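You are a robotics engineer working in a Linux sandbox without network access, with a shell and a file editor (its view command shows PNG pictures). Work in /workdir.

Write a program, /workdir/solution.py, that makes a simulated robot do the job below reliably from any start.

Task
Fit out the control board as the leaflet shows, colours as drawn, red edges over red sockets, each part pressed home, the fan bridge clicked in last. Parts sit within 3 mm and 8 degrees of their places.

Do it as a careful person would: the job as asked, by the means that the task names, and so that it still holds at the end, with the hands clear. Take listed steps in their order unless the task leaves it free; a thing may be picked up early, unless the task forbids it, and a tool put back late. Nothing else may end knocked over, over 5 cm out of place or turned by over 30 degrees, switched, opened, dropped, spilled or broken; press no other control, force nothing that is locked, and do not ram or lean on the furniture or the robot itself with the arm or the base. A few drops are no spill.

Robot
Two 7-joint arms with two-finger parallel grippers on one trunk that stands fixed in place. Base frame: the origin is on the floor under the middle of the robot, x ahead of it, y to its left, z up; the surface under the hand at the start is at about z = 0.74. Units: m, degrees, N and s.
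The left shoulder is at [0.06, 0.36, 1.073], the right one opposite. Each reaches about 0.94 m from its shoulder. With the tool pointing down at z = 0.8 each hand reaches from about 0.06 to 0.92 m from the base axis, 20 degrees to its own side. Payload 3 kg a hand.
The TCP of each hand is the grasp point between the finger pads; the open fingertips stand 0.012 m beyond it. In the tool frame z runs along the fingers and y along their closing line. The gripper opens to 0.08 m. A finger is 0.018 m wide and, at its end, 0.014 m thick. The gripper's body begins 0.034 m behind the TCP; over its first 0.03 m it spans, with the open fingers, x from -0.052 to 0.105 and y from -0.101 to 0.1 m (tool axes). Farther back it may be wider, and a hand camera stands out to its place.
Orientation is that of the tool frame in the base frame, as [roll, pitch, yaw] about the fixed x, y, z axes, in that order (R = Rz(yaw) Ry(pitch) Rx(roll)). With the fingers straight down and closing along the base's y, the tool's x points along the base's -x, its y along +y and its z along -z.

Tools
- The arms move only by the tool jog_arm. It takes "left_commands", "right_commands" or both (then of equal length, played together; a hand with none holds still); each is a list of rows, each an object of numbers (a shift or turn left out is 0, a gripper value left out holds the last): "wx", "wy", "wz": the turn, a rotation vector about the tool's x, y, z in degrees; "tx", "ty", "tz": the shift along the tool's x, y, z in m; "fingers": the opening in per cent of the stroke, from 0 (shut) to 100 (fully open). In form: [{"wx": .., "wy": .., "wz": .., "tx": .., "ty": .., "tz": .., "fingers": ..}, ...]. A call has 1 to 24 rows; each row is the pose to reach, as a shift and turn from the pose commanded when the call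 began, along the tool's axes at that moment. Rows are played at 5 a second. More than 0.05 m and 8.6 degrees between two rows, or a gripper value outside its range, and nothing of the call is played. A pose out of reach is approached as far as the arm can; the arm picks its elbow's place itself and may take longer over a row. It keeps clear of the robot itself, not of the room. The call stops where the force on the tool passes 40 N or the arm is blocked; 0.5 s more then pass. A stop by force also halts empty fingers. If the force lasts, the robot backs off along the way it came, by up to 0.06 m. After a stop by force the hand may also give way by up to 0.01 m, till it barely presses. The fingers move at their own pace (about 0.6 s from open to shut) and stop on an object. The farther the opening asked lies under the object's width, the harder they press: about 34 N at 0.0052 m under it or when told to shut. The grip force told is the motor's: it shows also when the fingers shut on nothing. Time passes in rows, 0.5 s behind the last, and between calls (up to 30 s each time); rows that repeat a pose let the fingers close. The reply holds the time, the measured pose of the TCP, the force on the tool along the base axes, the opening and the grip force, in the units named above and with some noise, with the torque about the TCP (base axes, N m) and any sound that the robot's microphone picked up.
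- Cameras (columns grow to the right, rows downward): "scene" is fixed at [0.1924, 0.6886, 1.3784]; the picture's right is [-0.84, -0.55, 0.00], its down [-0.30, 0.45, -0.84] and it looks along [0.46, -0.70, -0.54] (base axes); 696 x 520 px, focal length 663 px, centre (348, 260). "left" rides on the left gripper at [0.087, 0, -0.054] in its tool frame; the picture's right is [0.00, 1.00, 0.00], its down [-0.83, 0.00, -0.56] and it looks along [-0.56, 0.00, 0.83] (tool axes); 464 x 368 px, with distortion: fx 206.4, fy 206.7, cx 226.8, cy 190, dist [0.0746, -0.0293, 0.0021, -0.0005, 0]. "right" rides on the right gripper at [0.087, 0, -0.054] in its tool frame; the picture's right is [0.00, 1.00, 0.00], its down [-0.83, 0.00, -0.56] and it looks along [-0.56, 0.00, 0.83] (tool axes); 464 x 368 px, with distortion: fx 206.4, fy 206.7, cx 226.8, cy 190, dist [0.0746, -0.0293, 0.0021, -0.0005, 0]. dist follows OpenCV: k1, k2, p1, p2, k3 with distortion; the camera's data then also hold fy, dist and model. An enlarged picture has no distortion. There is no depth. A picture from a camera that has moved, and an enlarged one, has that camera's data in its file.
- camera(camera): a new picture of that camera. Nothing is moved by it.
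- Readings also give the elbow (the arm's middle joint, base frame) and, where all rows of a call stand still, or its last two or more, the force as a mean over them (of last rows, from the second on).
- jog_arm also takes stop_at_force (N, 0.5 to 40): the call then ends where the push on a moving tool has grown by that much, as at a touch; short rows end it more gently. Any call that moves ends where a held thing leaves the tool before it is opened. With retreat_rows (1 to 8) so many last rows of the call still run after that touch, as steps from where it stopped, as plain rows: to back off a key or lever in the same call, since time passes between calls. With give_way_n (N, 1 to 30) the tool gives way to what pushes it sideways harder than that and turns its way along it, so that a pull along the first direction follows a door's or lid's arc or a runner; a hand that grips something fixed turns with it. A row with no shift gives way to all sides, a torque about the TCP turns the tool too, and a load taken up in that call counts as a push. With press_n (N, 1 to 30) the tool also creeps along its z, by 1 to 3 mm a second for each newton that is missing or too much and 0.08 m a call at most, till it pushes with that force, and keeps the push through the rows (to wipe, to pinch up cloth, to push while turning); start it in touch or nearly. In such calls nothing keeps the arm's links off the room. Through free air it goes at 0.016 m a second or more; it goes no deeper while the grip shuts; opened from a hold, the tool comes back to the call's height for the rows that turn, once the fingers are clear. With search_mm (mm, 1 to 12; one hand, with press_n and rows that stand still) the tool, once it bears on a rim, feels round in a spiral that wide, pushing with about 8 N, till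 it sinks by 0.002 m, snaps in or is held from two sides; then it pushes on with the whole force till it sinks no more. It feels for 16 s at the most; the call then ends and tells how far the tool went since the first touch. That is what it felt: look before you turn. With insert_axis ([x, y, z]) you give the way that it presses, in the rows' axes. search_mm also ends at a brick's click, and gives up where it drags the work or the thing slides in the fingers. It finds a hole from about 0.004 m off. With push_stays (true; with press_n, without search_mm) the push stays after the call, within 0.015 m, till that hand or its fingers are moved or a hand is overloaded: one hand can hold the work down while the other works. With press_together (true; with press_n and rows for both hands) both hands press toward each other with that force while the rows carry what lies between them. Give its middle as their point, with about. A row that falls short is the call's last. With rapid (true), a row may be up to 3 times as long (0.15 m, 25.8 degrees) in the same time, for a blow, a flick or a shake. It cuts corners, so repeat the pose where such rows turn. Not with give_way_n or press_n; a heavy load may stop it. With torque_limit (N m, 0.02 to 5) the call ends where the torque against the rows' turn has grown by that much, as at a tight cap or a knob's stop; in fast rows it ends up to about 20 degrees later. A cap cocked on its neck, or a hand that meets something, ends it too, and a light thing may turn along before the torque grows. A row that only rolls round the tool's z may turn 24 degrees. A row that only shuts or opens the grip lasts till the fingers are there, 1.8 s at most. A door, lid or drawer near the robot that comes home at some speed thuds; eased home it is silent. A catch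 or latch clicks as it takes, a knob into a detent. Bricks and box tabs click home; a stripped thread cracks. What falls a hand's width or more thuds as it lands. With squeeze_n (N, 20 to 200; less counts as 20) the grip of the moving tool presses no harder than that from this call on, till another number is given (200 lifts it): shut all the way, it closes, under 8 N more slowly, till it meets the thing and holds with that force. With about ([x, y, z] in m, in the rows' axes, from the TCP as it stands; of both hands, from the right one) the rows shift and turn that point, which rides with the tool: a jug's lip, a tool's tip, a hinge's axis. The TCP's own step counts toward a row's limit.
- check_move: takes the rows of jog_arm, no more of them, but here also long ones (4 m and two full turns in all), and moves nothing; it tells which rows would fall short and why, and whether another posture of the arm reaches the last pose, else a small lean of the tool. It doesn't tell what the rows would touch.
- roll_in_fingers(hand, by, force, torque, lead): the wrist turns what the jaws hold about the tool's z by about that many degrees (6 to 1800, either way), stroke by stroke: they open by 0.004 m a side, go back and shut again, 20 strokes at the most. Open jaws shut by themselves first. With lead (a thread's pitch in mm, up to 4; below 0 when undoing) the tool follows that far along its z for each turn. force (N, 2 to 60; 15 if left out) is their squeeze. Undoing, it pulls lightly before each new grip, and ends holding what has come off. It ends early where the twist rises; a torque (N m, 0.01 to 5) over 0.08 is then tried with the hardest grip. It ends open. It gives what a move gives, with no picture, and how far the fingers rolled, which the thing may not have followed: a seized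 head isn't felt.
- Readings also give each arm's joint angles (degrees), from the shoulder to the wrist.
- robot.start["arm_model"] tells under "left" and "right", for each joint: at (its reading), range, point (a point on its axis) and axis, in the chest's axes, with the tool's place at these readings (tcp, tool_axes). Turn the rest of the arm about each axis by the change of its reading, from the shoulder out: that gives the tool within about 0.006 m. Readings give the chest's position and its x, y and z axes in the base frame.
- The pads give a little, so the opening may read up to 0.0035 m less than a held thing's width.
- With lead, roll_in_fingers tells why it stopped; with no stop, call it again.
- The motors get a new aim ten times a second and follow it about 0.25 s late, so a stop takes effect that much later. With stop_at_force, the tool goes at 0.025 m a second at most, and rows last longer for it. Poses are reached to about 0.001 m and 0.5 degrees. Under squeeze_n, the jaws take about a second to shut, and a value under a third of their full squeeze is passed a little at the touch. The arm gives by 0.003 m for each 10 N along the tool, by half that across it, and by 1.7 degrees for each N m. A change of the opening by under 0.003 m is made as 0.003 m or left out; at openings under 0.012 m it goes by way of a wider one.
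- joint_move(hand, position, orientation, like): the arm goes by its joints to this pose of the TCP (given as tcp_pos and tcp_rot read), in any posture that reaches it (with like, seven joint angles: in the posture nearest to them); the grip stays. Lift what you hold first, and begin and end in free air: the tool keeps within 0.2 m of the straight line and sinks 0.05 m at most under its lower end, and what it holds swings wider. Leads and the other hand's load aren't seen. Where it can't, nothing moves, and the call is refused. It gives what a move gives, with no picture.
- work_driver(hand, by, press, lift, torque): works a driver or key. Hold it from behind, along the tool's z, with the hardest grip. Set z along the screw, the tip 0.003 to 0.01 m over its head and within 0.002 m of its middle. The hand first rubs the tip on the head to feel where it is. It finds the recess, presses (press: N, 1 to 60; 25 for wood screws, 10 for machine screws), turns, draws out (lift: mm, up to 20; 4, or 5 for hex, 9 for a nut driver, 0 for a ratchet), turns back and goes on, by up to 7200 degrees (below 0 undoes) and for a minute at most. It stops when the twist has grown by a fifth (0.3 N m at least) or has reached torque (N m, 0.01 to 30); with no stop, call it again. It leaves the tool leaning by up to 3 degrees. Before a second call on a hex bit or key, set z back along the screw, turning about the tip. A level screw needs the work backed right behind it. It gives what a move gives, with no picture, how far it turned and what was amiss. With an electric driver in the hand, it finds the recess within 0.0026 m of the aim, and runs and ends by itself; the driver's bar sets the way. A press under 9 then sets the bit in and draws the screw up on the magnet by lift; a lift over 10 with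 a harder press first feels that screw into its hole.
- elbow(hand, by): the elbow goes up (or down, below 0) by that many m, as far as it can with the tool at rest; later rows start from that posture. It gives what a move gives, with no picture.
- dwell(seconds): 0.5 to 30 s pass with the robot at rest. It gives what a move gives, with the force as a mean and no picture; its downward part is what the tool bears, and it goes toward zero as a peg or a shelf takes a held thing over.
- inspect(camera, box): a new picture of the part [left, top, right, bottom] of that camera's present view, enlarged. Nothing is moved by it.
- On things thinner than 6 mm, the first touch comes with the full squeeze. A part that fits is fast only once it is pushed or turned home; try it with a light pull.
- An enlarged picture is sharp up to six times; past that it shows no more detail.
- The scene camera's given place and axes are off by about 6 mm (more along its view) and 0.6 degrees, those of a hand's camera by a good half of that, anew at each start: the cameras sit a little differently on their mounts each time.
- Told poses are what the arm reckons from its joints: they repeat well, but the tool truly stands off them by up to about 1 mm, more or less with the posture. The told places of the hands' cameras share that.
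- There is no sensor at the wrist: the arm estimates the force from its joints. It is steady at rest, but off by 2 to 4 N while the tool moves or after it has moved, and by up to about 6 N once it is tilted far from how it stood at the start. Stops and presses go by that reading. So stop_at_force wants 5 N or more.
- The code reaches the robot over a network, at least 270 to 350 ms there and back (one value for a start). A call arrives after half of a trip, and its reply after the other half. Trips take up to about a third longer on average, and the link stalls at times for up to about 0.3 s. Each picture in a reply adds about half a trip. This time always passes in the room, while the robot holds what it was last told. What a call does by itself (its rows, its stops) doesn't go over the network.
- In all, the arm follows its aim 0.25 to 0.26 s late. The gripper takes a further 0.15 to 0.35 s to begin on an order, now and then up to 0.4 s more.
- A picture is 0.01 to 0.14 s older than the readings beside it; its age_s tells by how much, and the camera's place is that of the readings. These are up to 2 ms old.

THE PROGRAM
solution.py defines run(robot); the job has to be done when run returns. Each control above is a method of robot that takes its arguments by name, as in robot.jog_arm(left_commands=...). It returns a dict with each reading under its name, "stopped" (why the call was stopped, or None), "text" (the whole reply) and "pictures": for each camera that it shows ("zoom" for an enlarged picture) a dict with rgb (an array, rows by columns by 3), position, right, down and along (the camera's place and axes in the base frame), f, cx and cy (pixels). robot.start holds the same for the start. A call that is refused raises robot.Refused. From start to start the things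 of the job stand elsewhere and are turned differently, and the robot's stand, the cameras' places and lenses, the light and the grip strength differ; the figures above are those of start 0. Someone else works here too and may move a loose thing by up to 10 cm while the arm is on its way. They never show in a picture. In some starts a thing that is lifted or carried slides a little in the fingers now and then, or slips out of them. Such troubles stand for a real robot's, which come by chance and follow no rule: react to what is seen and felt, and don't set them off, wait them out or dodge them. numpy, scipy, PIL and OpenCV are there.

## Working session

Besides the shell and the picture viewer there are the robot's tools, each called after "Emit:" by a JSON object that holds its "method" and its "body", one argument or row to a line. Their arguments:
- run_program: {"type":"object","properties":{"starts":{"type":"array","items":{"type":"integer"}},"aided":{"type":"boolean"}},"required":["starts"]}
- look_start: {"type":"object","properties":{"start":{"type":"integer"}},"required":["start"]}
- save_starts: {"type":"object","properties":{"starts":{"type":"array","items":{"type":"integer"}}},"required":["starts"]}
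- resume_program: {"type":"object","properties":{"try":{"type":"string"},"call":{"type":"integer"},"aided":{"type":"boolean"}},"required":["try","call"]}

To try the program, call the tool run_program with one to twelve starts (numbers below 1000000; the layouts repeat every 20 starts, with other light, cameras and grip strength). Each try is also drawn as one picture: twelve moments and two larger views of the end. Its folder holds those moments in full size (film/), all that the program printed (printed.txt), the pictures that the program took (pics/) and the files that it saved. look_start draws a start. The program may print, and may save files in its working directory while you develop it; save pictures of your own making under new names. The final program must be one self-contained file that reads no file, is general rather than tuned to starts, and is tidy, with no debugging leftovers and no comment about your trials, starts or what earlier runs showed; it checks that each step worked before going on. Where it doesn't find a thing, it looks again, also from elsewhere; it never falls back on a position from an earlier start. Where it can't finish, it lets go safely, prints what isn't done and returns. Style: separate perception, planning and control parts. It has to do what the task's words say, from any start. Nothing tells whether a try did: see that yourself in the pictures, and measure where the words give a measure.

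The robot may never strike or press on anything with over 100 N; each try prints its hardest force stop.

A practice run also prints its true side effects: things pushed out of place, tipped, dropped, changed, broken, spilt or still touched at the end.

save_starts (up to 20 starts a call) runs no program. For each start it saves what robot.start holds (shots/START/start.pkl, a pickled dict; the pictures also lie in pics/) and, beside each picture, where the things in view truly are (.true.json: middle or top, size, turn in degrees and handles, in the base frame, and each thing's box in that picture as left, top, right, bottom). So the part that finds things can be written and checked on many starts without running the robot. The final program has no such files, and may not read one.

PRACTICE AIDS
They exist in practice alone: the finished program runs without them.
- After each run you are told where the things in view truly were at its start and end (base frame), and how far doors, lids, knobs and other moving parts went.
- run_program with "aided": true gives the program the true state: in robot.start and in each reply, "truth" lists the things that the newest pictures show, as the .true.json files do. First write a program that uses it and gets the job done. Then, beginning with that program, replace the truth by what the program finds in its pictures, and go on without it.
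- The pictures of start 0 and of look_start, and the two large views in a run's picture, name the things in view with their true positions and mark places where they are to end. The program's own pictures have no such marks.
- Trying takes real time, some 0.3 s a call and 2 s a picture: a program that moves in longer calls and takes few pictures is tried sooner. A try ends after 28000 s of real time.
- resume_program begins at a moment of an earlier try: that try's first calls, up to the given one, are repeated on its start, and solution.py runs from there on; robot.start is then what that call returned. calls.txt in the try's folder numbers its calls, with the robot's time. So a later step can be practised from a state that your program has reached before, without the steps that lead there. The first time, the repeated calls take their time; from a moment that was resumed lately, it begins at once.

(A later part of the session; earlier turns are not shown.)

```bash
cd /workdir; cat src/20_view.py src/22_fit.py src/24_search.py
```

```text
# ======================================================================================
# Perception: pictures and colours
# ======================================================================================

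def ramp(value, zero, one):
    return np.clip((value - zero) / (one - zero), 0, 1)


def colour_maps(rgb):
    """For each pixel, how well it agrees with each of the named colours (0 to 1)."""
    hsv = cv2.cvtColor(rgb, cv2.COLOR_RGB2HSV)
    hue, saturation, value = hsv[..., 0], hsv[..., 1], hsv[..., 2]
    vivid = ramp(saturation, 0.28, 0.48) * ramp(saturation * value, 0.02, 0.06)
    warm = ramp(saturation, 0.36, 0.56) * ramp(saturation * value, 0.03, 0.08)

    def band(middle, width, fade):
        return ramp(np.abs((hue - middle + 180) % 360 - 180), width + fade, width)

    maps = np.zeros(rgb.shape[:2] + (len(COLOURS),), np.float32)
    maps[..., BLUE] = vivid * band(222, 20, 14)
    maps[..., GREEN] = vivid * band(132, 35, 20)
    maps[..., RED] = vivid * band(355, 14, 8)
    maps[..., ORANGE] = warm * band(22, 9, 8)
    maps[..., GOLD] = warm * band(46, 14, 8)
    maps[..., PURPLE] = vivid * band(275, 22, 14)
    coloured = maps.max(2)
    maps[..., BLACK] = (1 - coloured) * ramp(value, 0.48, 0.28)
    maps[..., PALE] = (1 - coloured) * ramp(value, 0.10, 0.24)
    maps[..., NONE] = 1 - coloured
    return maps


class View:
    """A picture without distortion, with the pose of its camera."""

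    def __init__(self, picture, correction=None, balance=(1, 1, 1)):
        rgb = np.asarray(picture["rgb"])
        self.open = np.ones(rgb.shape[:2], np.float32)
        self.f, self.centre = picture["f"], np.array([picture["cx"], picture["cy"]]) - 0.5
        if picture.get("dist") is not None:
            lens = np.array([[self.f, 0, self.centre[0]], [0, picture["fy"], self.centre[1]], [0, 0, 1]])
            plain = lens.copy()
            plain[1, 1] = self.f
            rgb, inside = (cv2.undistort(image, lens, np.asarray(picture["dist"], float), None, plain)
                           for image in (rgb, self.open))
            self.open = cv2.erode(np.float32(inside > 0.99), np.ones((3, 3)))
        self.rgb = rgb.astype(np.float32) / 255 * np.float32(balance)
        self.size = np.array(rgb.shape[1::-1])
        self.told = pose(picture["position"], axes(picture["down"], picture["along"]))
        self.camera = self.told if correction is None else self.told @ correction
        self.colours = colour_maps(cv2.GaussianBlur(self.rgb, (0, 0), 0.8))
        self.expected = np.zeros_like(self.colours)
        self.hidden_by = []
        self._blurred = {}

    def blurred(self, sigma):
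        if sigma not in self._blurred:
            self._blurred[sigma] = cv2.GaussianBlur(np.sqrt(self.rgb), (0, 0), sigma)
        return self._blurred[sigma]

    def pixels(self, points, frame=None):
        """Where points lie in the picture; they are given in the base frame or in that of a thing."""
        local = apply(inverse(self.camera) @ (np.eye(4) if frame is None else frame), points)
        return local[..., :2] / np.maximum(local[..., 2:], 1e-4) * self.f + self.centre

    def rays(self, pixels):
        flat = (np.asarray(pixels, float) - self.centre) / self.f
        return np.concatenate([flat, np.ones_like(flat[..., :1])], -1) @ self.camera[:3, :3].T

    def on_level(self, pixels, height):
        rays = self.rays(pixels)
        return self.camera[:3, 3] + rays * (height - self.camera[2, 3]) / np.minimum(rays[..., 2:], -1e-3)

    def inside(self, pixels, margin=0):
        return ((pixels >= margin) & (pixels <= self.size - 1 - margin)).all(-1)

    def cast(self, shape, frame, pixels):
        back = inverse(frame)
        return shape.cast(apply(back, self.camera[:3, 3]), self.rays(pixels) @ back[:3, :3].T)

    def silhouette(self, shape, frame, grow=0.0):
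        """For each pixel, the number of the last box of the shape that covers it, or -1."""
        numbers = np.full(self.open.shape, -1, np.int32)
        signs = np.array(list(itertools.product((-1, -0.5, 0, 0.5, 1), repeat=3)))
        to_camera = inverse(self.camera) @ frame
        for number, (middle, half) in enumerate(zip(shape.middle, shape.half)):
            points = middle + signs * (half + grow)
            points = points[apply(to_camera, points)[:, 2] > 0.015]
            if len(points) > 2:
                cv2.fillConvexPoly(numbers, cv2.convexHull(np.rint(self.pixels(points, frame)).astype(np.int32)), number)
        return numbers

    def expect(self, shape, frame, grow, any_colour):
        """Notes a known thing, so that its colours are not taken for those of another."""
        numbers = self.silhouette(shape, frame)
        size = 2 * int(grow * self.f / distance(apply(frame, shape.centre), self.camera[:3, 3]) + 1.5) + 1
        for colour in [None] if any_colour else set(shape.colour):
            mask = (numbers >= 0) & ((colour is None) | (shape.colour[numbers] == colour))
            mask = cv2.dilate(mask.astype(np.uint8), np.ones((size, size), np.uint8)) > 0
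            self.expected[mask, slice(None) if colour in (None, NONE) else colour] = 1
        self.hidden_by.append((shape, frame))

    def block(self, shape, frame):
        """Notes a piece of the robot that hides what is behind it."""
        self.open[self.silhouette(shape, frame, 0.5 * MM) >= 0] = 0
        self.hidden_by.append((shape, frame))

    def cover(self, pixels):
        """Depth of the nearest thing that is known to stand in the view."""
        depth = np.full(len(pixels), np.inf)
        rays = unit(self.rays(pixels))
        for shape, frame in self.hidden_by:
            near = np.linalg.norm(np.cross(rays, apply(frame, shape.centre) - self.camera[:3, 3]), axis=1) < shape.radius
            if near.any():
                depth[near] = np.minimum(depth[near], self.cast(shape, frame, pixels[near])[0])
        return depth


def sample(image, pixels):
    """Values of an image at a two-dimensional array of places."""
    places = np.ascontiguousarray(pixels, np.float32)
    if image.ndim == 2 or image.shape[2] <= 4:
        return cv2.remap(image, places, None, cv2.INTER_LINEAR, borderMode=cv2.BORDER_REPLICATE)
    at = np.clip(np.rint(places).astype(int), 0, np.array(image.shape[1::-1]) - 1)
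    return image[at[..., 1], at[..., 0]]


# ======================================================================================
# Perception: fitting shapes to edges
# ======================================================================================

@dataclass
class Matches:
    """Points on a shape's edges, and where each was found; faint ones have one colour on both sides."""
    points: np.ndarray
    normals: np.ndarray
    found: np.ndarray
    weights: np.ndarray
    clearness: np.ndarray
    faint: np.ndarray

    def errors(self, view, frame):
        return ((view.pixels(self.points, frame) - self.found) * self.normals).sum(1)


def outline(view, shape, frame, spacing, thinnest, creases=False):
    """Visible points on the shape's edges, their normals in the picture, and the colours on both sides."""
    start, end, face_a, face_b, number = shape.edges()
    eye = apply(inverse(frame), view.camera[:3, 3])
    scale = view.f / distance(eye, shape.centre)
    facing = sum(((eye - start) * face).sum(1) > 0 for face in (face_a, face_b))
    wanted = (facing == 1) | (facing == 2) & creases
    wanted &= ((np.sort(shape.half, 1)[:, 1] * 2 * scale >= thinnest) & (shape.colour != NONE))[number]
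    chosen = np.flatnonzero(wanted)
    a, b = view.pixels(start[chosen], frame), view.pixels(end[chosen], frame)
    counts = np.minimum(np.linalg.norm(b - a, axis=1) / spacing + 0.6, 60).astype(int)
    which = np.repeat(np.arange(len(chosen)), counts)
    share = (np.arange(len(which)) - np.repeat(np.cumsum(counts) - counts, counts) + 0.5) / counts[which]
    edge = chosen[which]
    points = start[edge] + (end[edge] - start[edge]) * share[:, None]
    pixels = view.pixels(points, frame)
    normals = unit((b - a)[which] @ np.array([[0, 1], [-1, 0]]))
    outward = view.pixels(points + (face_a[edge] + face_b[edge]) * 1e-4, frame) - pixels
    normals *= np.where((outward * normals).sum(1) < 0, -1, 1)[:, None]
    depth = apply(inverse(view.camera) @ frame, points)[:, 2]
    keep = np.flatnonzero(view.inside(pixels, 3) & (depth > 0.01))
    if len(keep) == 0:
        return points[keep], pixels[keep], normals[keep], keep, keep
    pixels, normals, depth, edge = pixels[keep], normals[keep], depth[keep], edge[keep]
    sides = np.concatenate([pixels - 0.7 * normals, pixels + 1.2 * normals])
    (near_in, near_out), (box_in, box_out) = (r.reshape(2, -1) for r in view.cast(shape, frame, sides))
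    inner = shape.colour[number[edge]]
    outer = np.where(np.isfinite(near_out), shape.colour[box_out], -1)
    shaded = np.where(facing[edge] == 2, box_out == box_in, creases & (near_out > depth + 0.8 * MM))
    good = (box_in == number[edge]) & np.isfinite(near_in) & (near_out > depth - 3 / scale)
    good &= np.where(inner == outer, shaded, outer != NONE) & (view.cover(pixels) > depth - 2 * MM)
    return points[keep][good], pixels[good], normals[good], inner[good], outer[good]


def match_edges(view, shape, frame, reach):
    """Looks across the outline, up to reach pixels each way, for an edge between the right colours."""
    step, fine = max(1.0, reach / 8), reach <= 4
    points, pixels, normals, inner, outer = outline(view, shape.fine if fine else shape, frame, 5 + step, reach * 0.8, fine)
    if len(points) == 0:
        return Matches(points, normals, pixels, np.zeros(0), np.zeros(0), inner == outer)
    count = int(np.ceil(reach / step))
    offsets = np.arange(-count - 3, count + 4) * step
    lines = pixels[:, None] + offsets[None, :, None] * normals[:, None]
    profile = sample(view.blurred(round(0.7 * step, 1)), lines)
    slope = np.linalg.norm(profile[:, 2:] - profile[:, :-2], axis=2)
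    colours = sample(view.colours, lines)
    row = np.arange(len(points))
    own = colours[row, :, inner]
    beyond = np.where(outer[:, None] >= 0, 0.3 + 0.7 * colours[row, :, outer], 1.0)
    beyond = beyond * (1 - np.where((inner >= PALE) | (inner == outer), 0, 0.7)[:, None] * own)
    fits = ((0.15 if fine else 0.05) + (own[:, :-6] + own[:, 1:-5]) / 2) * (beyond[:, 5:-1] + beyond[:, 6:]) / 2
    before, here, after = slope[:, 1:-3], slope[:, 2:-2], slope[:, 3:-1]
    quality = fits * here / (here + 0.08) * ((here >= before) & (here >= after))
    best = (quality * np.exp(-0.5 * (offsets[3:-3] / reach) ** 2)).argmax(1)
    low, top, high = before[row, best], here[row, best], after[row, best]
    between = np.clip((high - low) / (2 * (2 * top - low - high) + 1e-6), -0.5, 0.5)
    found = pixels + (offsets[3:-3][best] + between * step)[:, None] * normals
    weights = quality[row, best] * view.inside(found, 2)
    clearness = ramp(top, 0.012, 0.04) * (0.6 + 0.4 * ramp(fits[row, best], 0.15, 0.4)) * (weights > 0)
    return Matches(points, normals, found, weights, clearness, inner == outer)


def descend(errors, count, weights, soft, prior, rounds=3):
    """Robust Gauss-Newton steps on count small numbers; prior gives further residuals."""
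    x = np.zeros(count)
    probes = np.eye(count) * 1e-5
    now, held = errors(x), prior(x)
    jacobian = np.column_stack([(errors(p) - now) / 1e-5 for p in probes])
    prior_jacobian = np.column_stack([(prior(p) - held) / 1e-5 for p in probes])
    for _ in range(rounds):
        w = weights / (1 + ((now + jacobian @ x) / soft) ** 2) ** 2 / soft ** 2
        normal = jacobian.T @ (jacobian * w[:, None]) + prior_jacobian.T @ prior_jacobian
        x = -np.linalg.solve(normal, jacobian.T @ (w * now) + prior_jacobian.T @ held)
    return x



def fit_shape(views, shapes, frame, reaches, hold=None, play=0.0):
    """Moves a shape (or one for each view) till its outlines lie on the edges in all views.

    hold(frame) gives residuals to keep small; play is how far each camera may stand off its given place.
    Returns the pose, and the pose as each view sees it.
    """
    shapes = shapes if isinstance(shapes, list) else [shapes] * len(views)
    to_centre, radius = pose(shapes[0].centre), shapes[0].radius
    offsets = np.zeros((len(views), 3))
    spread = play * np.array([1, 1, 3])

    def moved(x):
        middle = frame @ to_centre @ twist(x[:6]) @ inverse(to_centre)
        nudges = offsets + x[6:].reshape(-1, 3) if play else offsets
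        return middle, [shifted(middle, view.camera[:3, :3] @ n) for view, n in zip(views, nudges)], nudges

    def errors(x):
        return np.concatenate([m.errors(view, T) for m, view, T in zip(matches, views, moved(x)[1])])

    def prior(x):
        middle, _, nudges = moved(x)
        return np.r_[x[:3] / (1.5 * MM), x[3:6] * radius / (1.5 * MM),
                     (nudges / spread).ravel() if play else [], [] if hold is None else hold(middle)]

    count = 6 + (offsets.size if play else 0)
    seen = [frame] * len(views)
    for reach in reaches:
        matches = [match_edges(view, shape, T, reach) for view, shape, T in zip(views, shapes, seen)]
        weights = np.concatenate([m.weights for m in matches])
        if weights.sum() < 1:
            break
        frame, seen, offsets = moved(descend(errors, count, weights, max(0.8, reach / 2.5), prior))
    return frame, seen


def held_near(expected, shift, degrees, frame_of_axes=None):
    """A hold for fit_shape: the spread of the shift and of the turn from a pose, along the axes of a frame."""
    along = np.eye(3) if frame_of_axes is None else frame_of_axes[:3, :3]

    def hold(frame):
        spin = Rotation.from_matrix(frame[:3, :3] @ expected[:3, :3].T).as_rotvec(degrees=True)
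        return np.r_[(frame[:3, 3] - expected[:3, 3]) @ along / shift, spin @ along / degrees]
    return hold


def edge_support(views, shape, seen):
    """The share of the outline that has an edge right on it, and the length by which found edges outdo missing ones."""
    hits, length = [], 0.0
    for view, frame in zip(views, seen):
        matches = match_edges(view, shape, frame, 3)
        found = (np.abs(matches.errors(view, frame)) < 1.5) * matches.clearness
        hits.append(found[~matches.faint])
        length += (found - 0.4).sum() * 6 * distance(apply(frame, shape.centre), view.camera[:3, 3]) / view.f
    hits = np.concatenate(hits)
    return float(hits.sum() / (len(hits) + 5)), length / len(views)


# ======================================================================================
# Perception: finding how a part lies
# ======================================================================================

@dataclass
class Match:
    """A pose of a part, with the shares of its outline and of its colours that the pictures bear out."""
    frame: np.ndarray
    seen: list
    support: float
    colour: float
    score: float

    @property
    def good(self):
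        return self.support > 0.55 and self.colour > 0.6


class Finder:
    """Compares a picture with small drawings of a shape, seen from all sides."""

    CELLS = 22
    WORTH = {BLACK: 0.5, PALE: 0.15, NONE: 0.05}

    def __init__(self, shape):
        self.shape = shape
        self.cell = 2 * np.linalg.norm(shape.corners - shape.centre, axis=1).max() / self.CELLS
        self.palette = sorted(set(shape.colour))
        self.worth = np.float32([self.WORTH.get(colour, 1.0) for colour in self.palette])
        height = np.linspace(-1, 1, 220) * 0.997
        around = np.arange(220) * np.pi * (3 - np.sqrt(5))
        looks = np.column_stack([np.sqrt(1 - height ** 2) * np.cos(around),
                                 np.sqrt(1 - height ** 2) * np.sin(around), height])
        self.sides = [axes(UP, look) for look in looks]
        self.drawings = np.array([self.draw(side).ravel() for side in self.sides])

    def grid(self, cells, fine):
        ticks = (np.arange(cells * fine) + 0.5 - cells * fine / 2) * self.cell / fine
        return np.stack(list(np.meshgrid(ticks, ticks)) + [np.zeros((cells * fine,) * 2)], -1)

    def draw(self, side):
        away = 0.13 + 2 * self.shape.radius
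        rays = (self.grid(self.CELLS, 3).reshape(-1, 3) + [0, 0, away]) @ side.T
        depth, number = self.shape.cast(self.shape.centre - side[:, 2] * away, rays)
        colour = np.where(np.isfinite(depth), self.shape.colour[number], -1)
        share = (colour[:, None] == self.palette).reshape(self.CELLS, 3, self.CELLS, 3, -1)
        return share.mean((1, 3), dtype=np.float32)

    def evidence(self, view, rows=slice(None), columns=slice(None)):
        """For pixels and each colour of the shape: above zero where the shape is likely to show it there."""
        seen = view.colours[rows, columns][..., self.palette]
        fresh = 1 - 0.7 * view.expected[rows, columns][..., self.palette]
        return seen * self.worth * fresh - 0.8 * (1 - seen)

    def guesses(self, view, near, count):
        """The likeliest poses with the middle about at this place, all unlike each other."""
        slack = 5
        scale = view.f / distance(near, view.camera[:3, 3])
        evidence = cv2.GaussianBlur(self.evidence(view) * view.open[..., None], (0, 0), 0.35 * self.cell * scale)
        evidence = evidence.reshape(evidence.shape[:2] + (-1,))
        facing = axes(view.camera[:3, 1], near - view.camera[:3, 3])
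        grid, found = self.grid(self.CELLS + 2 * slack, 1), []
        for roll in range(0, 360, 12):
            plane = pose(near, facing @ turn("z", roll))
            pixels = view.pixels(grid, plane)
            patch = sample(evidence, pixels).reshape(grid.shape[:2] + (-1,)) * view.inside(pixels)[..., None]
            windows = np.lib.stride_tricks.sliding_window_view(patch, (self.CELLS,) * 2, (0, 1))
            scores = windows.transpose(0, 1, 3, 4, 2).reshape((2 * slack + 1) ** 2, -1) @ self.drawings.T
            for side in np.argsort(-scores.max(0))[:25]:
                row, column = divmod(scores[:, side].argmax(), 2 * slack + 1)
                middle = pose(np.array([column - slack, row - slack, 0]) * self.cell, self.sides[side].T)
                found.append((scores[:, side].max(), plane @ middle @ pose(-self.shape.centre)))
        chosen = []
        for _, frame in sorted(found, key=lambda pair: -pair[0]):
            if all(angle_of(frame[:3, :3].T @ other[:3, :3]) > 28 for other in chosen):
                chosen.append(frame)
                if len(chosen) == count:
                    break
        return chosen

    def rate(self, views, frame, seen):
        """How well a pose explains the pictures."""
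        found = agreed = wanted = 0.0
        for view, there in zip(views, seen):
            middle = apply(there, self.shape.centre)
            plane = pose(middle, axes(view.camera[:3, 1], middle - view.camera[:3, 3]))
            pixels = view.pixels(self.grid(self.CELLS, 3).reshape(-1, 3), plane)
            pixels = np.rint(pixels[view.inside(pixels)]).astype(int)
            depth, number = view.cast(self.shape, there, pixels)
            hit = np.isfinite(depth) & (view.cover(pixels) > depth - 2 * MM)
            layer = np.searchsorted(self.palette, self.shape.colour[number[hit]])
            rows, columns = pixels[hit, 1], pixels[hit, 0]
            found += self.evidence(view, rows, columns)[np.arange(len(layer)), layer].sum()
            agreed += view.colours[rows, columns, self.shape.colour[number[hit]]] @ self.worth[layer]
            wanted += self.worth[layer].sum()
        support, length = edge_support(views, self.shape, seen)
        cover = found / len(views) / (3 * self.CELLS) ** 2
        return Match(frame, seen, support, agreed / (wanted + 1), cover + 0.1 * support + 0.012 * length / self.shape.radius)

    def refine(self, views, frame, reaches, hold=None, play=0.0):
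        return self.rate(views, *fit_shape(views, self.shape, frame, reaches, hold, play))

    def near(self, view, frame, hold):
        """The pose near this one that explains a view best."""
        scale = view.f / distance(apply(frame, self.shape.centre), view.camera[:3, 3])
        tries = [self.refine([view], frame, np.geomspace(min(3 * MM * scale, 26), 2, 8), hold)]
        for x, y in [(0, 0)] + [(x, y) for x in (-1, 0, 1) for y in (-1, 0, 1) if x or y] + [(2, 0), (-2, 0), (0, 2), (0, -2)]:
            if max(match.support for match in tries) > 0.88:
                break
            start = shifted(frame, view.camera[:3, :2] @ [x, y] * 1.3 * MM)
            tries.append(self.refine([view], start, (10, 7, 5, 4, 3, 2), hold))
        return self.refine([view], max(tries, key=lambda match: match.score).frame, (6, 4, 4, 3, 2), hold)

    def search(self, views, near, floor=-np.inf):
        """The pose that explains the views best, of those that keep above a floor."""
        def worth(match):
            return match.score - (apply(match.frame, self.shape.corners)[:, 2].min() < floor - 3 * MM)

        tries = []
        for frame in itertools.chain(*zip(*(self.guesses(view, near, 10) for view in views))):
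            tries.append(self.refine(views, frame, (30, 20, 14, 9, 6, 4), play=0.7 * MM))
            if len(tries) >= 6 and max(tries, key=worth).support > 0.8:
                break
        tries.sort(key=worth, reverse=True)
        return max((self.refine(views, match.frame, (12, 8, 6, 4, 3, 2), play=0.7 * MM) for match in tries[:3]), key=worth)
```

```bash
cd /workdir; cat src/26_layout.py src/30_scene.py src/32_eyes.py
```

```text
# ======================================================================================
# Perception: the cameras, the board, the leaflet, the holders and loose things
# ======================================================================================

def lattice(x, y, z, step):
    """Points over a level rectangle; all in mm."""
    ticks = [np.linspace(low, high, int((high - low) / step) + 2) for low, high in (x, y)]
    return np.stack(np.meshgrid(*ticks, [z]), -1).reshape(-1, 3) * MM


def across_rim(width, depth, z, apart):
    """Pairs of points just inside and just outside the rim of a level rectangle; all in mm."""
    half = np.array([width, depth, 0]) * MM / 2
    points = lattice(about(0, width), about(0, depth), z, 12)
    outward = np.sign(points) * np.isclose(np.abs(points), half) * [1, 1, 0]
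    rim = np.abs(outward).sum(1) == 1
    return [np.concatenate([points[rim] + sign * outward[rim] * gap * MM for gap in apart]) for sign in (-1, 1)]


def masked(view, image):
    """The image with no numbers where the view is blocked, and with a rim of the same."""
    return np.pad(np.where(view.open > 0, image, np.nan).astype(np.float32), 1, constant_values=np.nan)


def contrast(views, images, pairs, frames, most=1.0):
    """For each pose, by how much the images are higher at the first point of each pair than at the second."""
    total = np.zeros(len(frames))
    for view, image in zip(views, images):
        inner, outer = (sample(masked(view, image), view.pixels(apply(frames, points)) + 1) for points in pairs)
        total += np.nan_to_num(np.clip((inner - outer) / most, -1, 1)).mean(1)
    return total / len(views)


def best_place(rate, around, spans, steps, levels=3):
    """The pose that rates highest when shifted along x, y, z and turned about z (degrees), and its rating."""
    spans, steps = np.array(spans, float), np.array(steps, float)
    for _ in range(levels):
        ticks = [np.arange(-round(span / step), round(span / step) + 1) * step for span, step in zip(spans, steps)]
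        moves = np.stack(np.meshgrid(*ticks), -1).reshape(-1, 4)
        frames = np.tile(around, (len(moves), 1, 1))
        frames[:, :3, 3] += moves[:, :3]
        frames[:, :3, :3] = turn("z", moves[:, 3:]) @ around[:3, :3]
        ratings = np.concatenate([rate(frames[n:n + 4000]) for n in range(0, len(frames), 4000)])
        around, spans, steps = frames[ratings.argmax()], np.minimum(spans, steps), steps / 3
    return around, ratings.max()


def white_balance(view):
    """The gains that make the plain surfaces in a picture grey."""
    rgb = view.rgb.reshape(-1, 3)
    plain = np.median(rgb[(rgb.min(1) > 0.68 * rgb.max(1)) & (rgb.max(1) > 0.25)], 0)
    return plain.mean() / plain


def calibrate_camera(views, openings, levels):
    """How a hand's camera sits off its given place, or None if its pads do not show.

    The views show the hand's own pads at these openings; levels are pairs of a view and the board's pose in it.
    """
    darkness = [-np.log(view.blurred(1.0).mean(2) + 0.05) for view in views]
    rims = [[], []]
    for y in (3, 5, 7):
        for (x, z), (dx, dz) in (((-8.7, -5.2), (-1, -1)), ((8.7, 10.05), (1, 1))):
            for gap in (0.7, 2):
                rims[0].append((x - dx * gap, y, z - dz * gap))
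                rims[1].append((x + dx * gap, y, z + dz * gap))
    for z, gap in itertools.product((-2, 2, 6), (0.7, 2)):
        rims[0] += [(8.7, 9.46 - gap, z), (8.7, gap, z)]
        rims[1] += [(8.7, 9.46 + gap, z), (8.7, -gap, z)]

    def rate(frames):
        total = 0
        for view, dark, opening in zip(views, darkness, openings):
            pairs = [np.array(rim) * MM + [0, opening / 2, 0] for rim in rims]
            pairs = [np.concatenate([points, points * [1, -1, 1]]) for points in pairs]
            total += contrast([view], [dark], pairs, view.told @ frames @ inverse(MOUNT), 0.25)
        return total

    rough, _ = best_place(rate, np.eye(4), (0.012, 0.012, 0.03, 0), (0.0015, 0.0015, 0.003, 1), 2)
    shapes = [pads(opening) for opening in openings]
    start = views[0].told @ rough @ inverse(MOUNT)

    def correction(tool):
        return inverse(MOUNT) @ inverse(tool) @ views[0].told

    def level(tool):
        tilts = [(view.told @ correction(tool) @ inverse(view.camera) @ board)[:2, 2] for view, board in levels]
        return np.r_[np.degrees(np.ravel(tilts)) / 0.05, np.degrees(step_of(correction(tool))[3:]) / 0.5]

    frame, _ = fit_shape(views, shapes, start, (6, 4, 3, 2, 2), level)
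    if min(edge_support([view], shape, [frame])[0] for view, shape in zip(views, shapes)) < 0.45:
        return None
    return correction(frame)


def find_board(views, near=None):
    """The rough pose of the board, and how clearly it shows."""
    pairs = across_rim(200, 140, PCB_TOP, (4, 12))
    pairs[0] = np.concatenate([pairs[0], lattice((-85, 85), (-55, 55), PCB_TOP, 25)])
    pairs[1] = np.resize(pairs[1], pairs[0].shape)
    green = [view.colours[..., GREEN] for view in views]
    around, spans = (pose([0.6, 0, TABLE], turn("z", -90)), (0.3, 0.36, 0, 30)) if near is None else (
        near, (0.03, 0.03, 0, 10))
    return best_place(lambda frames: contrast(views, green, pairs, frames), around, spans, (0.015, 0.015, 1, 10))


def find_leaflet(views, board):
    """The pose of the leaflet's card behind the board, and how well its print agrees (0 to 1)."""
    ink = np.array([[".+#".index(mark) for mark in line] for line in LEAFLET_PRINT], float)
    rows, columns = np.indices(ink.shape).reshape(2, -1)
    points = apply(LEAFLET_LEAN, np.column_stack([columns * 12 - 204, 254.3 - rows * 11.83, 0 * rows]) * MM)
    images = [masked(view, np.where(view.silhouette(board.shape, board.frame) < 0,
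                                    -view.blurred(view.f / 100).mean(2), np.nan)) for view in views]

    def rate(frames):
        total = 0
        for view, image in zip(views, images):
            dark = sample(image, view.pixels(apply(frames, points)) + 1)
            shown = np.isfinite(dark)
            count = shown.sum(1, keepdims=True) + 1e-6
            a, b = (np.where(shown, v - np.where(shown, v, 0).sum(1, keepdims=True) / count, 0)
                    for v in (dark, ink.ravel()))
            total += (a * b).sum(1) / np.sqrt((a * a).sum(1) * (b * b).sum(1) + 1e-6) * np.sqrt(shown.mean(1))
        return total / len(views)

    foot, agreement = best_place(rate, board.frame @ pose([0, 0.17, 0]), (0.12, 0.24, 0, 30), (0.012, 0.015, 1, 5))
    return foot @ LEAFLET_LEAN, agreement


def find_holder(views, around, span, degrees):
    """The pose of a grey holder, and how clearly it shows."""
    pairs = across_rim(160, 110, 4, (2.5, 7))
    darkness = [np.where(view.expected.any(2) | (view.colours[..., NONE] < 0.5), np.nan,
                         -np.log(view.blurred(1.0).mean(2) + 0.02)) for view in views]
    return best_place(lambda frames: contrast(views, darkness, pairs, frames, 0.08), around,
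                      (span, span, 0, degrees), (0.008, 0.008, 1, 6))


@dataclass
class Sighting:
    """A patch on the table that nothing known accounts for: its length, and its areas by colour."""
    point: np.ndarray
    length: float
    areas: np.ndarray

    @property
    def vivid(self):
        return self.areas.sum() - self.areas[BLACK]


def standing_out(view):
    """Where a picture is vivid, or much darker than its surroundings."""
    value = view.rgb.max(2)
    small = cv2.resize((value * 200).astype(np.uint8), None, fx=0.2, fy=0.2, interpolation=cv2.INTER_AREA)
    around = cv2.resize(cv2.medianBlur(small, 2 * int(view.f / 40) + 3), value.shape[::-1]) / 200
    marks = view.colours.copy()
    marks[..., [NONE, PALE]] = 0
    marks[..., BLACK] *= value < 0.45 * around
    return marks * view.open[..., None]


def sightings(view):
    fresh = standing_out(view) * (1 - view.expected)
    mask = cv2.morphologyEx((fresh.max(2) > 0.5).astype(np.uint8), cv2.MORPH_CLOSE, np.ones((3, 3), np.uint8))
    count, labels, stats, centres = cv2.connectedComponentsWithStats(mask)
    found = []
    for n in range(1, count):
        point = view.on_level(centres[n], TABLE + 0.012)
        pixel = apply(inverse(view.camera), point)[2] / view.f
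        steep = angle_between(view.camera[:3, 3] - point, UP) < 62
        if steep and stats[n, 4] * pixel ** 2 > 30e-6 and stats[n, 2:4].max() * pixel < 0.22:
            points = view.on_level(np.argwhere(labels == n)[:, ::-1], TABLE + 0.012)
            point = np.average(points, 0, apply(inverse(view.camera), points)[:, 2] ** 3)
            found.append(Sighting(point, stats[n, 2:4].max() * pixel, fresh[labels == n].sum(0) * pixel ** 2))
    return found


# ======================================================================================
# Perception: what is known of the table
# ======================================================================================

@dataclass(eq=False)
class Thing:
    shape: Shape
    frame: np.ndarray
    kind: Kind = None

    @property
    def middle(self):
        return apply(self.frame, self.shape.centre)


def part_at(kind, frame):
    return Thing(kind.shape, frame, kind)


def gripper_at(tool, opening):
    return [Thing(fingers(opening), tool), Thing(PALM, tool)]


@dataclass
class Scene:
    board: Thing = None
    leaflet: Thing = None
    holders: list = field(default_factory=list)
    loose: list = field(default_factory=list)
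    seated: list = field(default_factory=list)

    def things(self, without=None):
        known = [self.board, self.leaflet] + self.holders + self.loose + self.seated
        return [thing for thing in known if thing is not None and thing is not without]

    def obstacles(self, without=None):
        if self.board is None:
            return [Thing(TABLE_TOP, pose([0, 0, TABLE]))]
        return [Thing(shape, pose([*self.board.frame[:2, 3], TABLE])) for shape in (TABLE_TOP, WALLS)] + [
            Thing(CAPACITORS, self.board.frame)] + self.things(without)

    def socket(self, number):
        """The frame of a part that sits in this socket."""
        name, x, y = BOARD_SOCKETS[number]
        return self.board.frame @ pose(np.array([x, y, PCB_TOP + SOCKET_HEIGHT[name]]) * MM)

    def on_table(self, point):
        x, y = (point - self.board.frame[:3, 3])[:2]
        return -0.24 < x < 0.36 and -0.56 < y < 0.53


class Eyes:
    """Turns the pictures of the hands' cameras into poses; it never moves the robot."""

    def __init__(self, body, scene):
        self.body, self.scene = body, scene
        self.corrections = dict.fromkeys(HANDS, np.eye(4))
        self.balances = dict.fromkeys(HANDS, np.ones(3))
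        self.finders = {kind: Finder(kind.shape) for kind in set(STEPS)}

    def plain(self, hand, point=None, size=None):
        """The camera's whole picture, or one of about this size round a point."""
        picture = self.body.picture(hand, point, size, self.corrections[hand])
        return View(picture, self.corrections[hand], self.balances[hand])

    def look(self, hand, point=None, size=None, known=()):
        """A picture in which the grippers and the known things are noted."""
        view = self.plain(hand, point, size)
        for shape in (fingers(self.body.width(hand)), Shape(PALM.boxes[:2])):
            view.block(shape, self.body.tool(hand))
        for thing in gripper_at(self.body.tool(OTHER[hand]), self.body.width(OTHER[hand])):
            view.block(thing.shape, thing.frame)
        self.note(view, known)
        return view

    def note(self, view, things):
        coarse = view.f < 300
        for thing in things:
            if thing is self.scene.leaflet:
                view.expect(thing.shape, thing.frame, 10 * MM, True)
            elif thing in self.scene.holders:
                view.expect(Shape([np.r_[piece[:7], BLACK] for piece in thing.shape.boxes]), thing.frame, 4 * MM, False)
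            else:
                view.expect(thing.shape, thing.frame, 2.5 * MM, coarse or thing.kind is not None)

    def place_leaflet(self, views):
        if views:
            frame, agreement = find_leaflet(views, self.scene.board)
            if agreement > 0.45 or self.scene.leaflet is None:
                self.scene.leaflet = Thing(LEAFLET, frame)

    def place_holders(self, named_views):
        self.scene.holders = []
        for side in HANDS:
            views = [copy.copy(view) for view in named_views.get(side, [])]
            for view in views:
                view.expected, view.hidden_by = view.expected.copy(), []
                self.note(view, [self.scene.board, self.scene.leaflet])
            if views:
                frame, clearness = find_holder(views, self.scene.board.frame @ pose([-0.25 * SIDE[side], -0.02, 0]), 0.16, 42)
                if clearness > 0.4:
                    self.scene.holders.append(Thing(holder_shape(side), frame))

    def fit_board(self, views, reaches):
        """The board's pose as these views have it, or None where it does not show clearly."""
        board = self.scene.board
        hold = held_near(board.frame, np.array([4, 4, 2]) * MM, np.array([0.1, 0.1, 1]))
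        frame, seen = fit_shape(views, board.shape, board.frame, reaches, hold)
        return frame if edge_support(views, board.shape, seen)[0] > 0.55 else None

    def read_board(self, view):
        """The socket for each step of the leaflet, going by the colours on the board."""
        def share(number, colour, points):
            pixels = view.pixels(points, self.scene.socket(number))
            return sample(view.colours[..., colour], pixels[None]).mean()

        numbers = {name: [n for n, socket in enumerate(BOARD_SOCKETS) if socket[0] == name] for name in SOCKET_HEIGHT}
        patch, rim = lattice((-2, 2), (-8, 8), -SOCKET_HEIGHT["driver"], 2), lattice((-9, 9), (-2, 2), 0, 2)
        numbers["driver"].sort(key=lambda n: share(n, GOLD, patch) > 0.3)
        numbers["fuse"].sort(key=lambda n: share(n, RED, rim) - share(n, GOLD, rim))
        colours = [GOLD, RED] if numbers["fuse"][0] < numbers["fuse"][1] else [RED, GOLD]
        self.scene.board.shape = board_shape(colours)
        return [n for name in SOCKET_HEIGHT for n in numbers[name]]

    def confirm(self, kind, view, frame, shift, degrees, axes_of=None):
        """A part's pose near the one expected, or None if the view does not bear one out."""
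        match = self.finders[kind].near(view, frame, held_near(frame, np.asarray(shift), np.asarray(degrees), axes_of))
        return match if match.good else None

    def in_hand(self, kind, view, tool, expected):
        """The pose of a part between the fingers, or None."""
        match = self.confirm(kind, view, expected, np.array([1.2, 0.6, 1.2]) * MM, (1.5, 3, 1.5), tool)
        if match is None or match.support < 0.72:
            fresh = self.finders[kind].search([view], apply(expected, kind.shape.centre))
            if fresh.good and (match is None or fresh.score > match.score + 0.03):
                return fresh
        return match

    def identify(self, views, near, kinds):
        """The part that two close views show about at this place, or None."""
        rays, areas = [], 0
        for view in views:
            patches = patches_toward(view, near, 0.07 if kinds == [BRIDGE] else 0.018)
            if patches:
                middle = np.average([patch.point for patch in patches], 0, [patch.areas.sum() for patch in patches])
                rays.append((view.camera[:3, 3], unit(middle - view.camera[:3, 3])))
                areas = areas + sum(patch.areas for patch in patches)
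        if len(rays) < len(views):
            return None
        across = [np.eye(3) - np.outer(along, along) for _, along in rays]
        prior = np.diag([0.02, 0.02, 5 if kinds == [BRIDGE] else 0.02])
        middle = np.linalg.solve(sum(across) + prior, sum(a @ eye for a, (eye, _) in zip(across, rays)) + prior @ near)
        found = [(self.finders[kind].search(views, middle, TABLE), kind) for kind in kinds if areas[kind.colour] > 20e-6]
        found = [(match.score * kind.shape.radius, match, kind) for match, kind in found if match.good]
        if not found:
            return None
        _, match, kind = max(found, key=lambda entry: entry[0])
        return part_at(kind, settled(kind, match.frame))


def settled(kind, frame):
    """A measured pose, put right on the table where it all but touches it."""
    above = apply(frame, kind.shape.corners)[:, 2].min() - TABLE
    return shifted(frame, -above * UP) if above < 1.8 * MM else frame


def patches_toward(view, point, within):
    """The sightings that lie about on the line of sight to a point."""
    eye = view.camera[:3, 3]
    return [patch for patch in sightings(view)
            if np.linalg.norm(np.cross(patch.point - eye, unit(point - eye))) < within]


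def still_there(views, part):
    """False if the views show bare table where the part lay."""
    shares = []
    for view in views:
        mask = (view.silhouette(part.shape, part.frame) >= 0) & (view.open > 0)
        if mask.sum() > 30:
            shares.append(standing_out(view).max(2)[mask].mean())
    return max(shares, default=1) > 0.12
```

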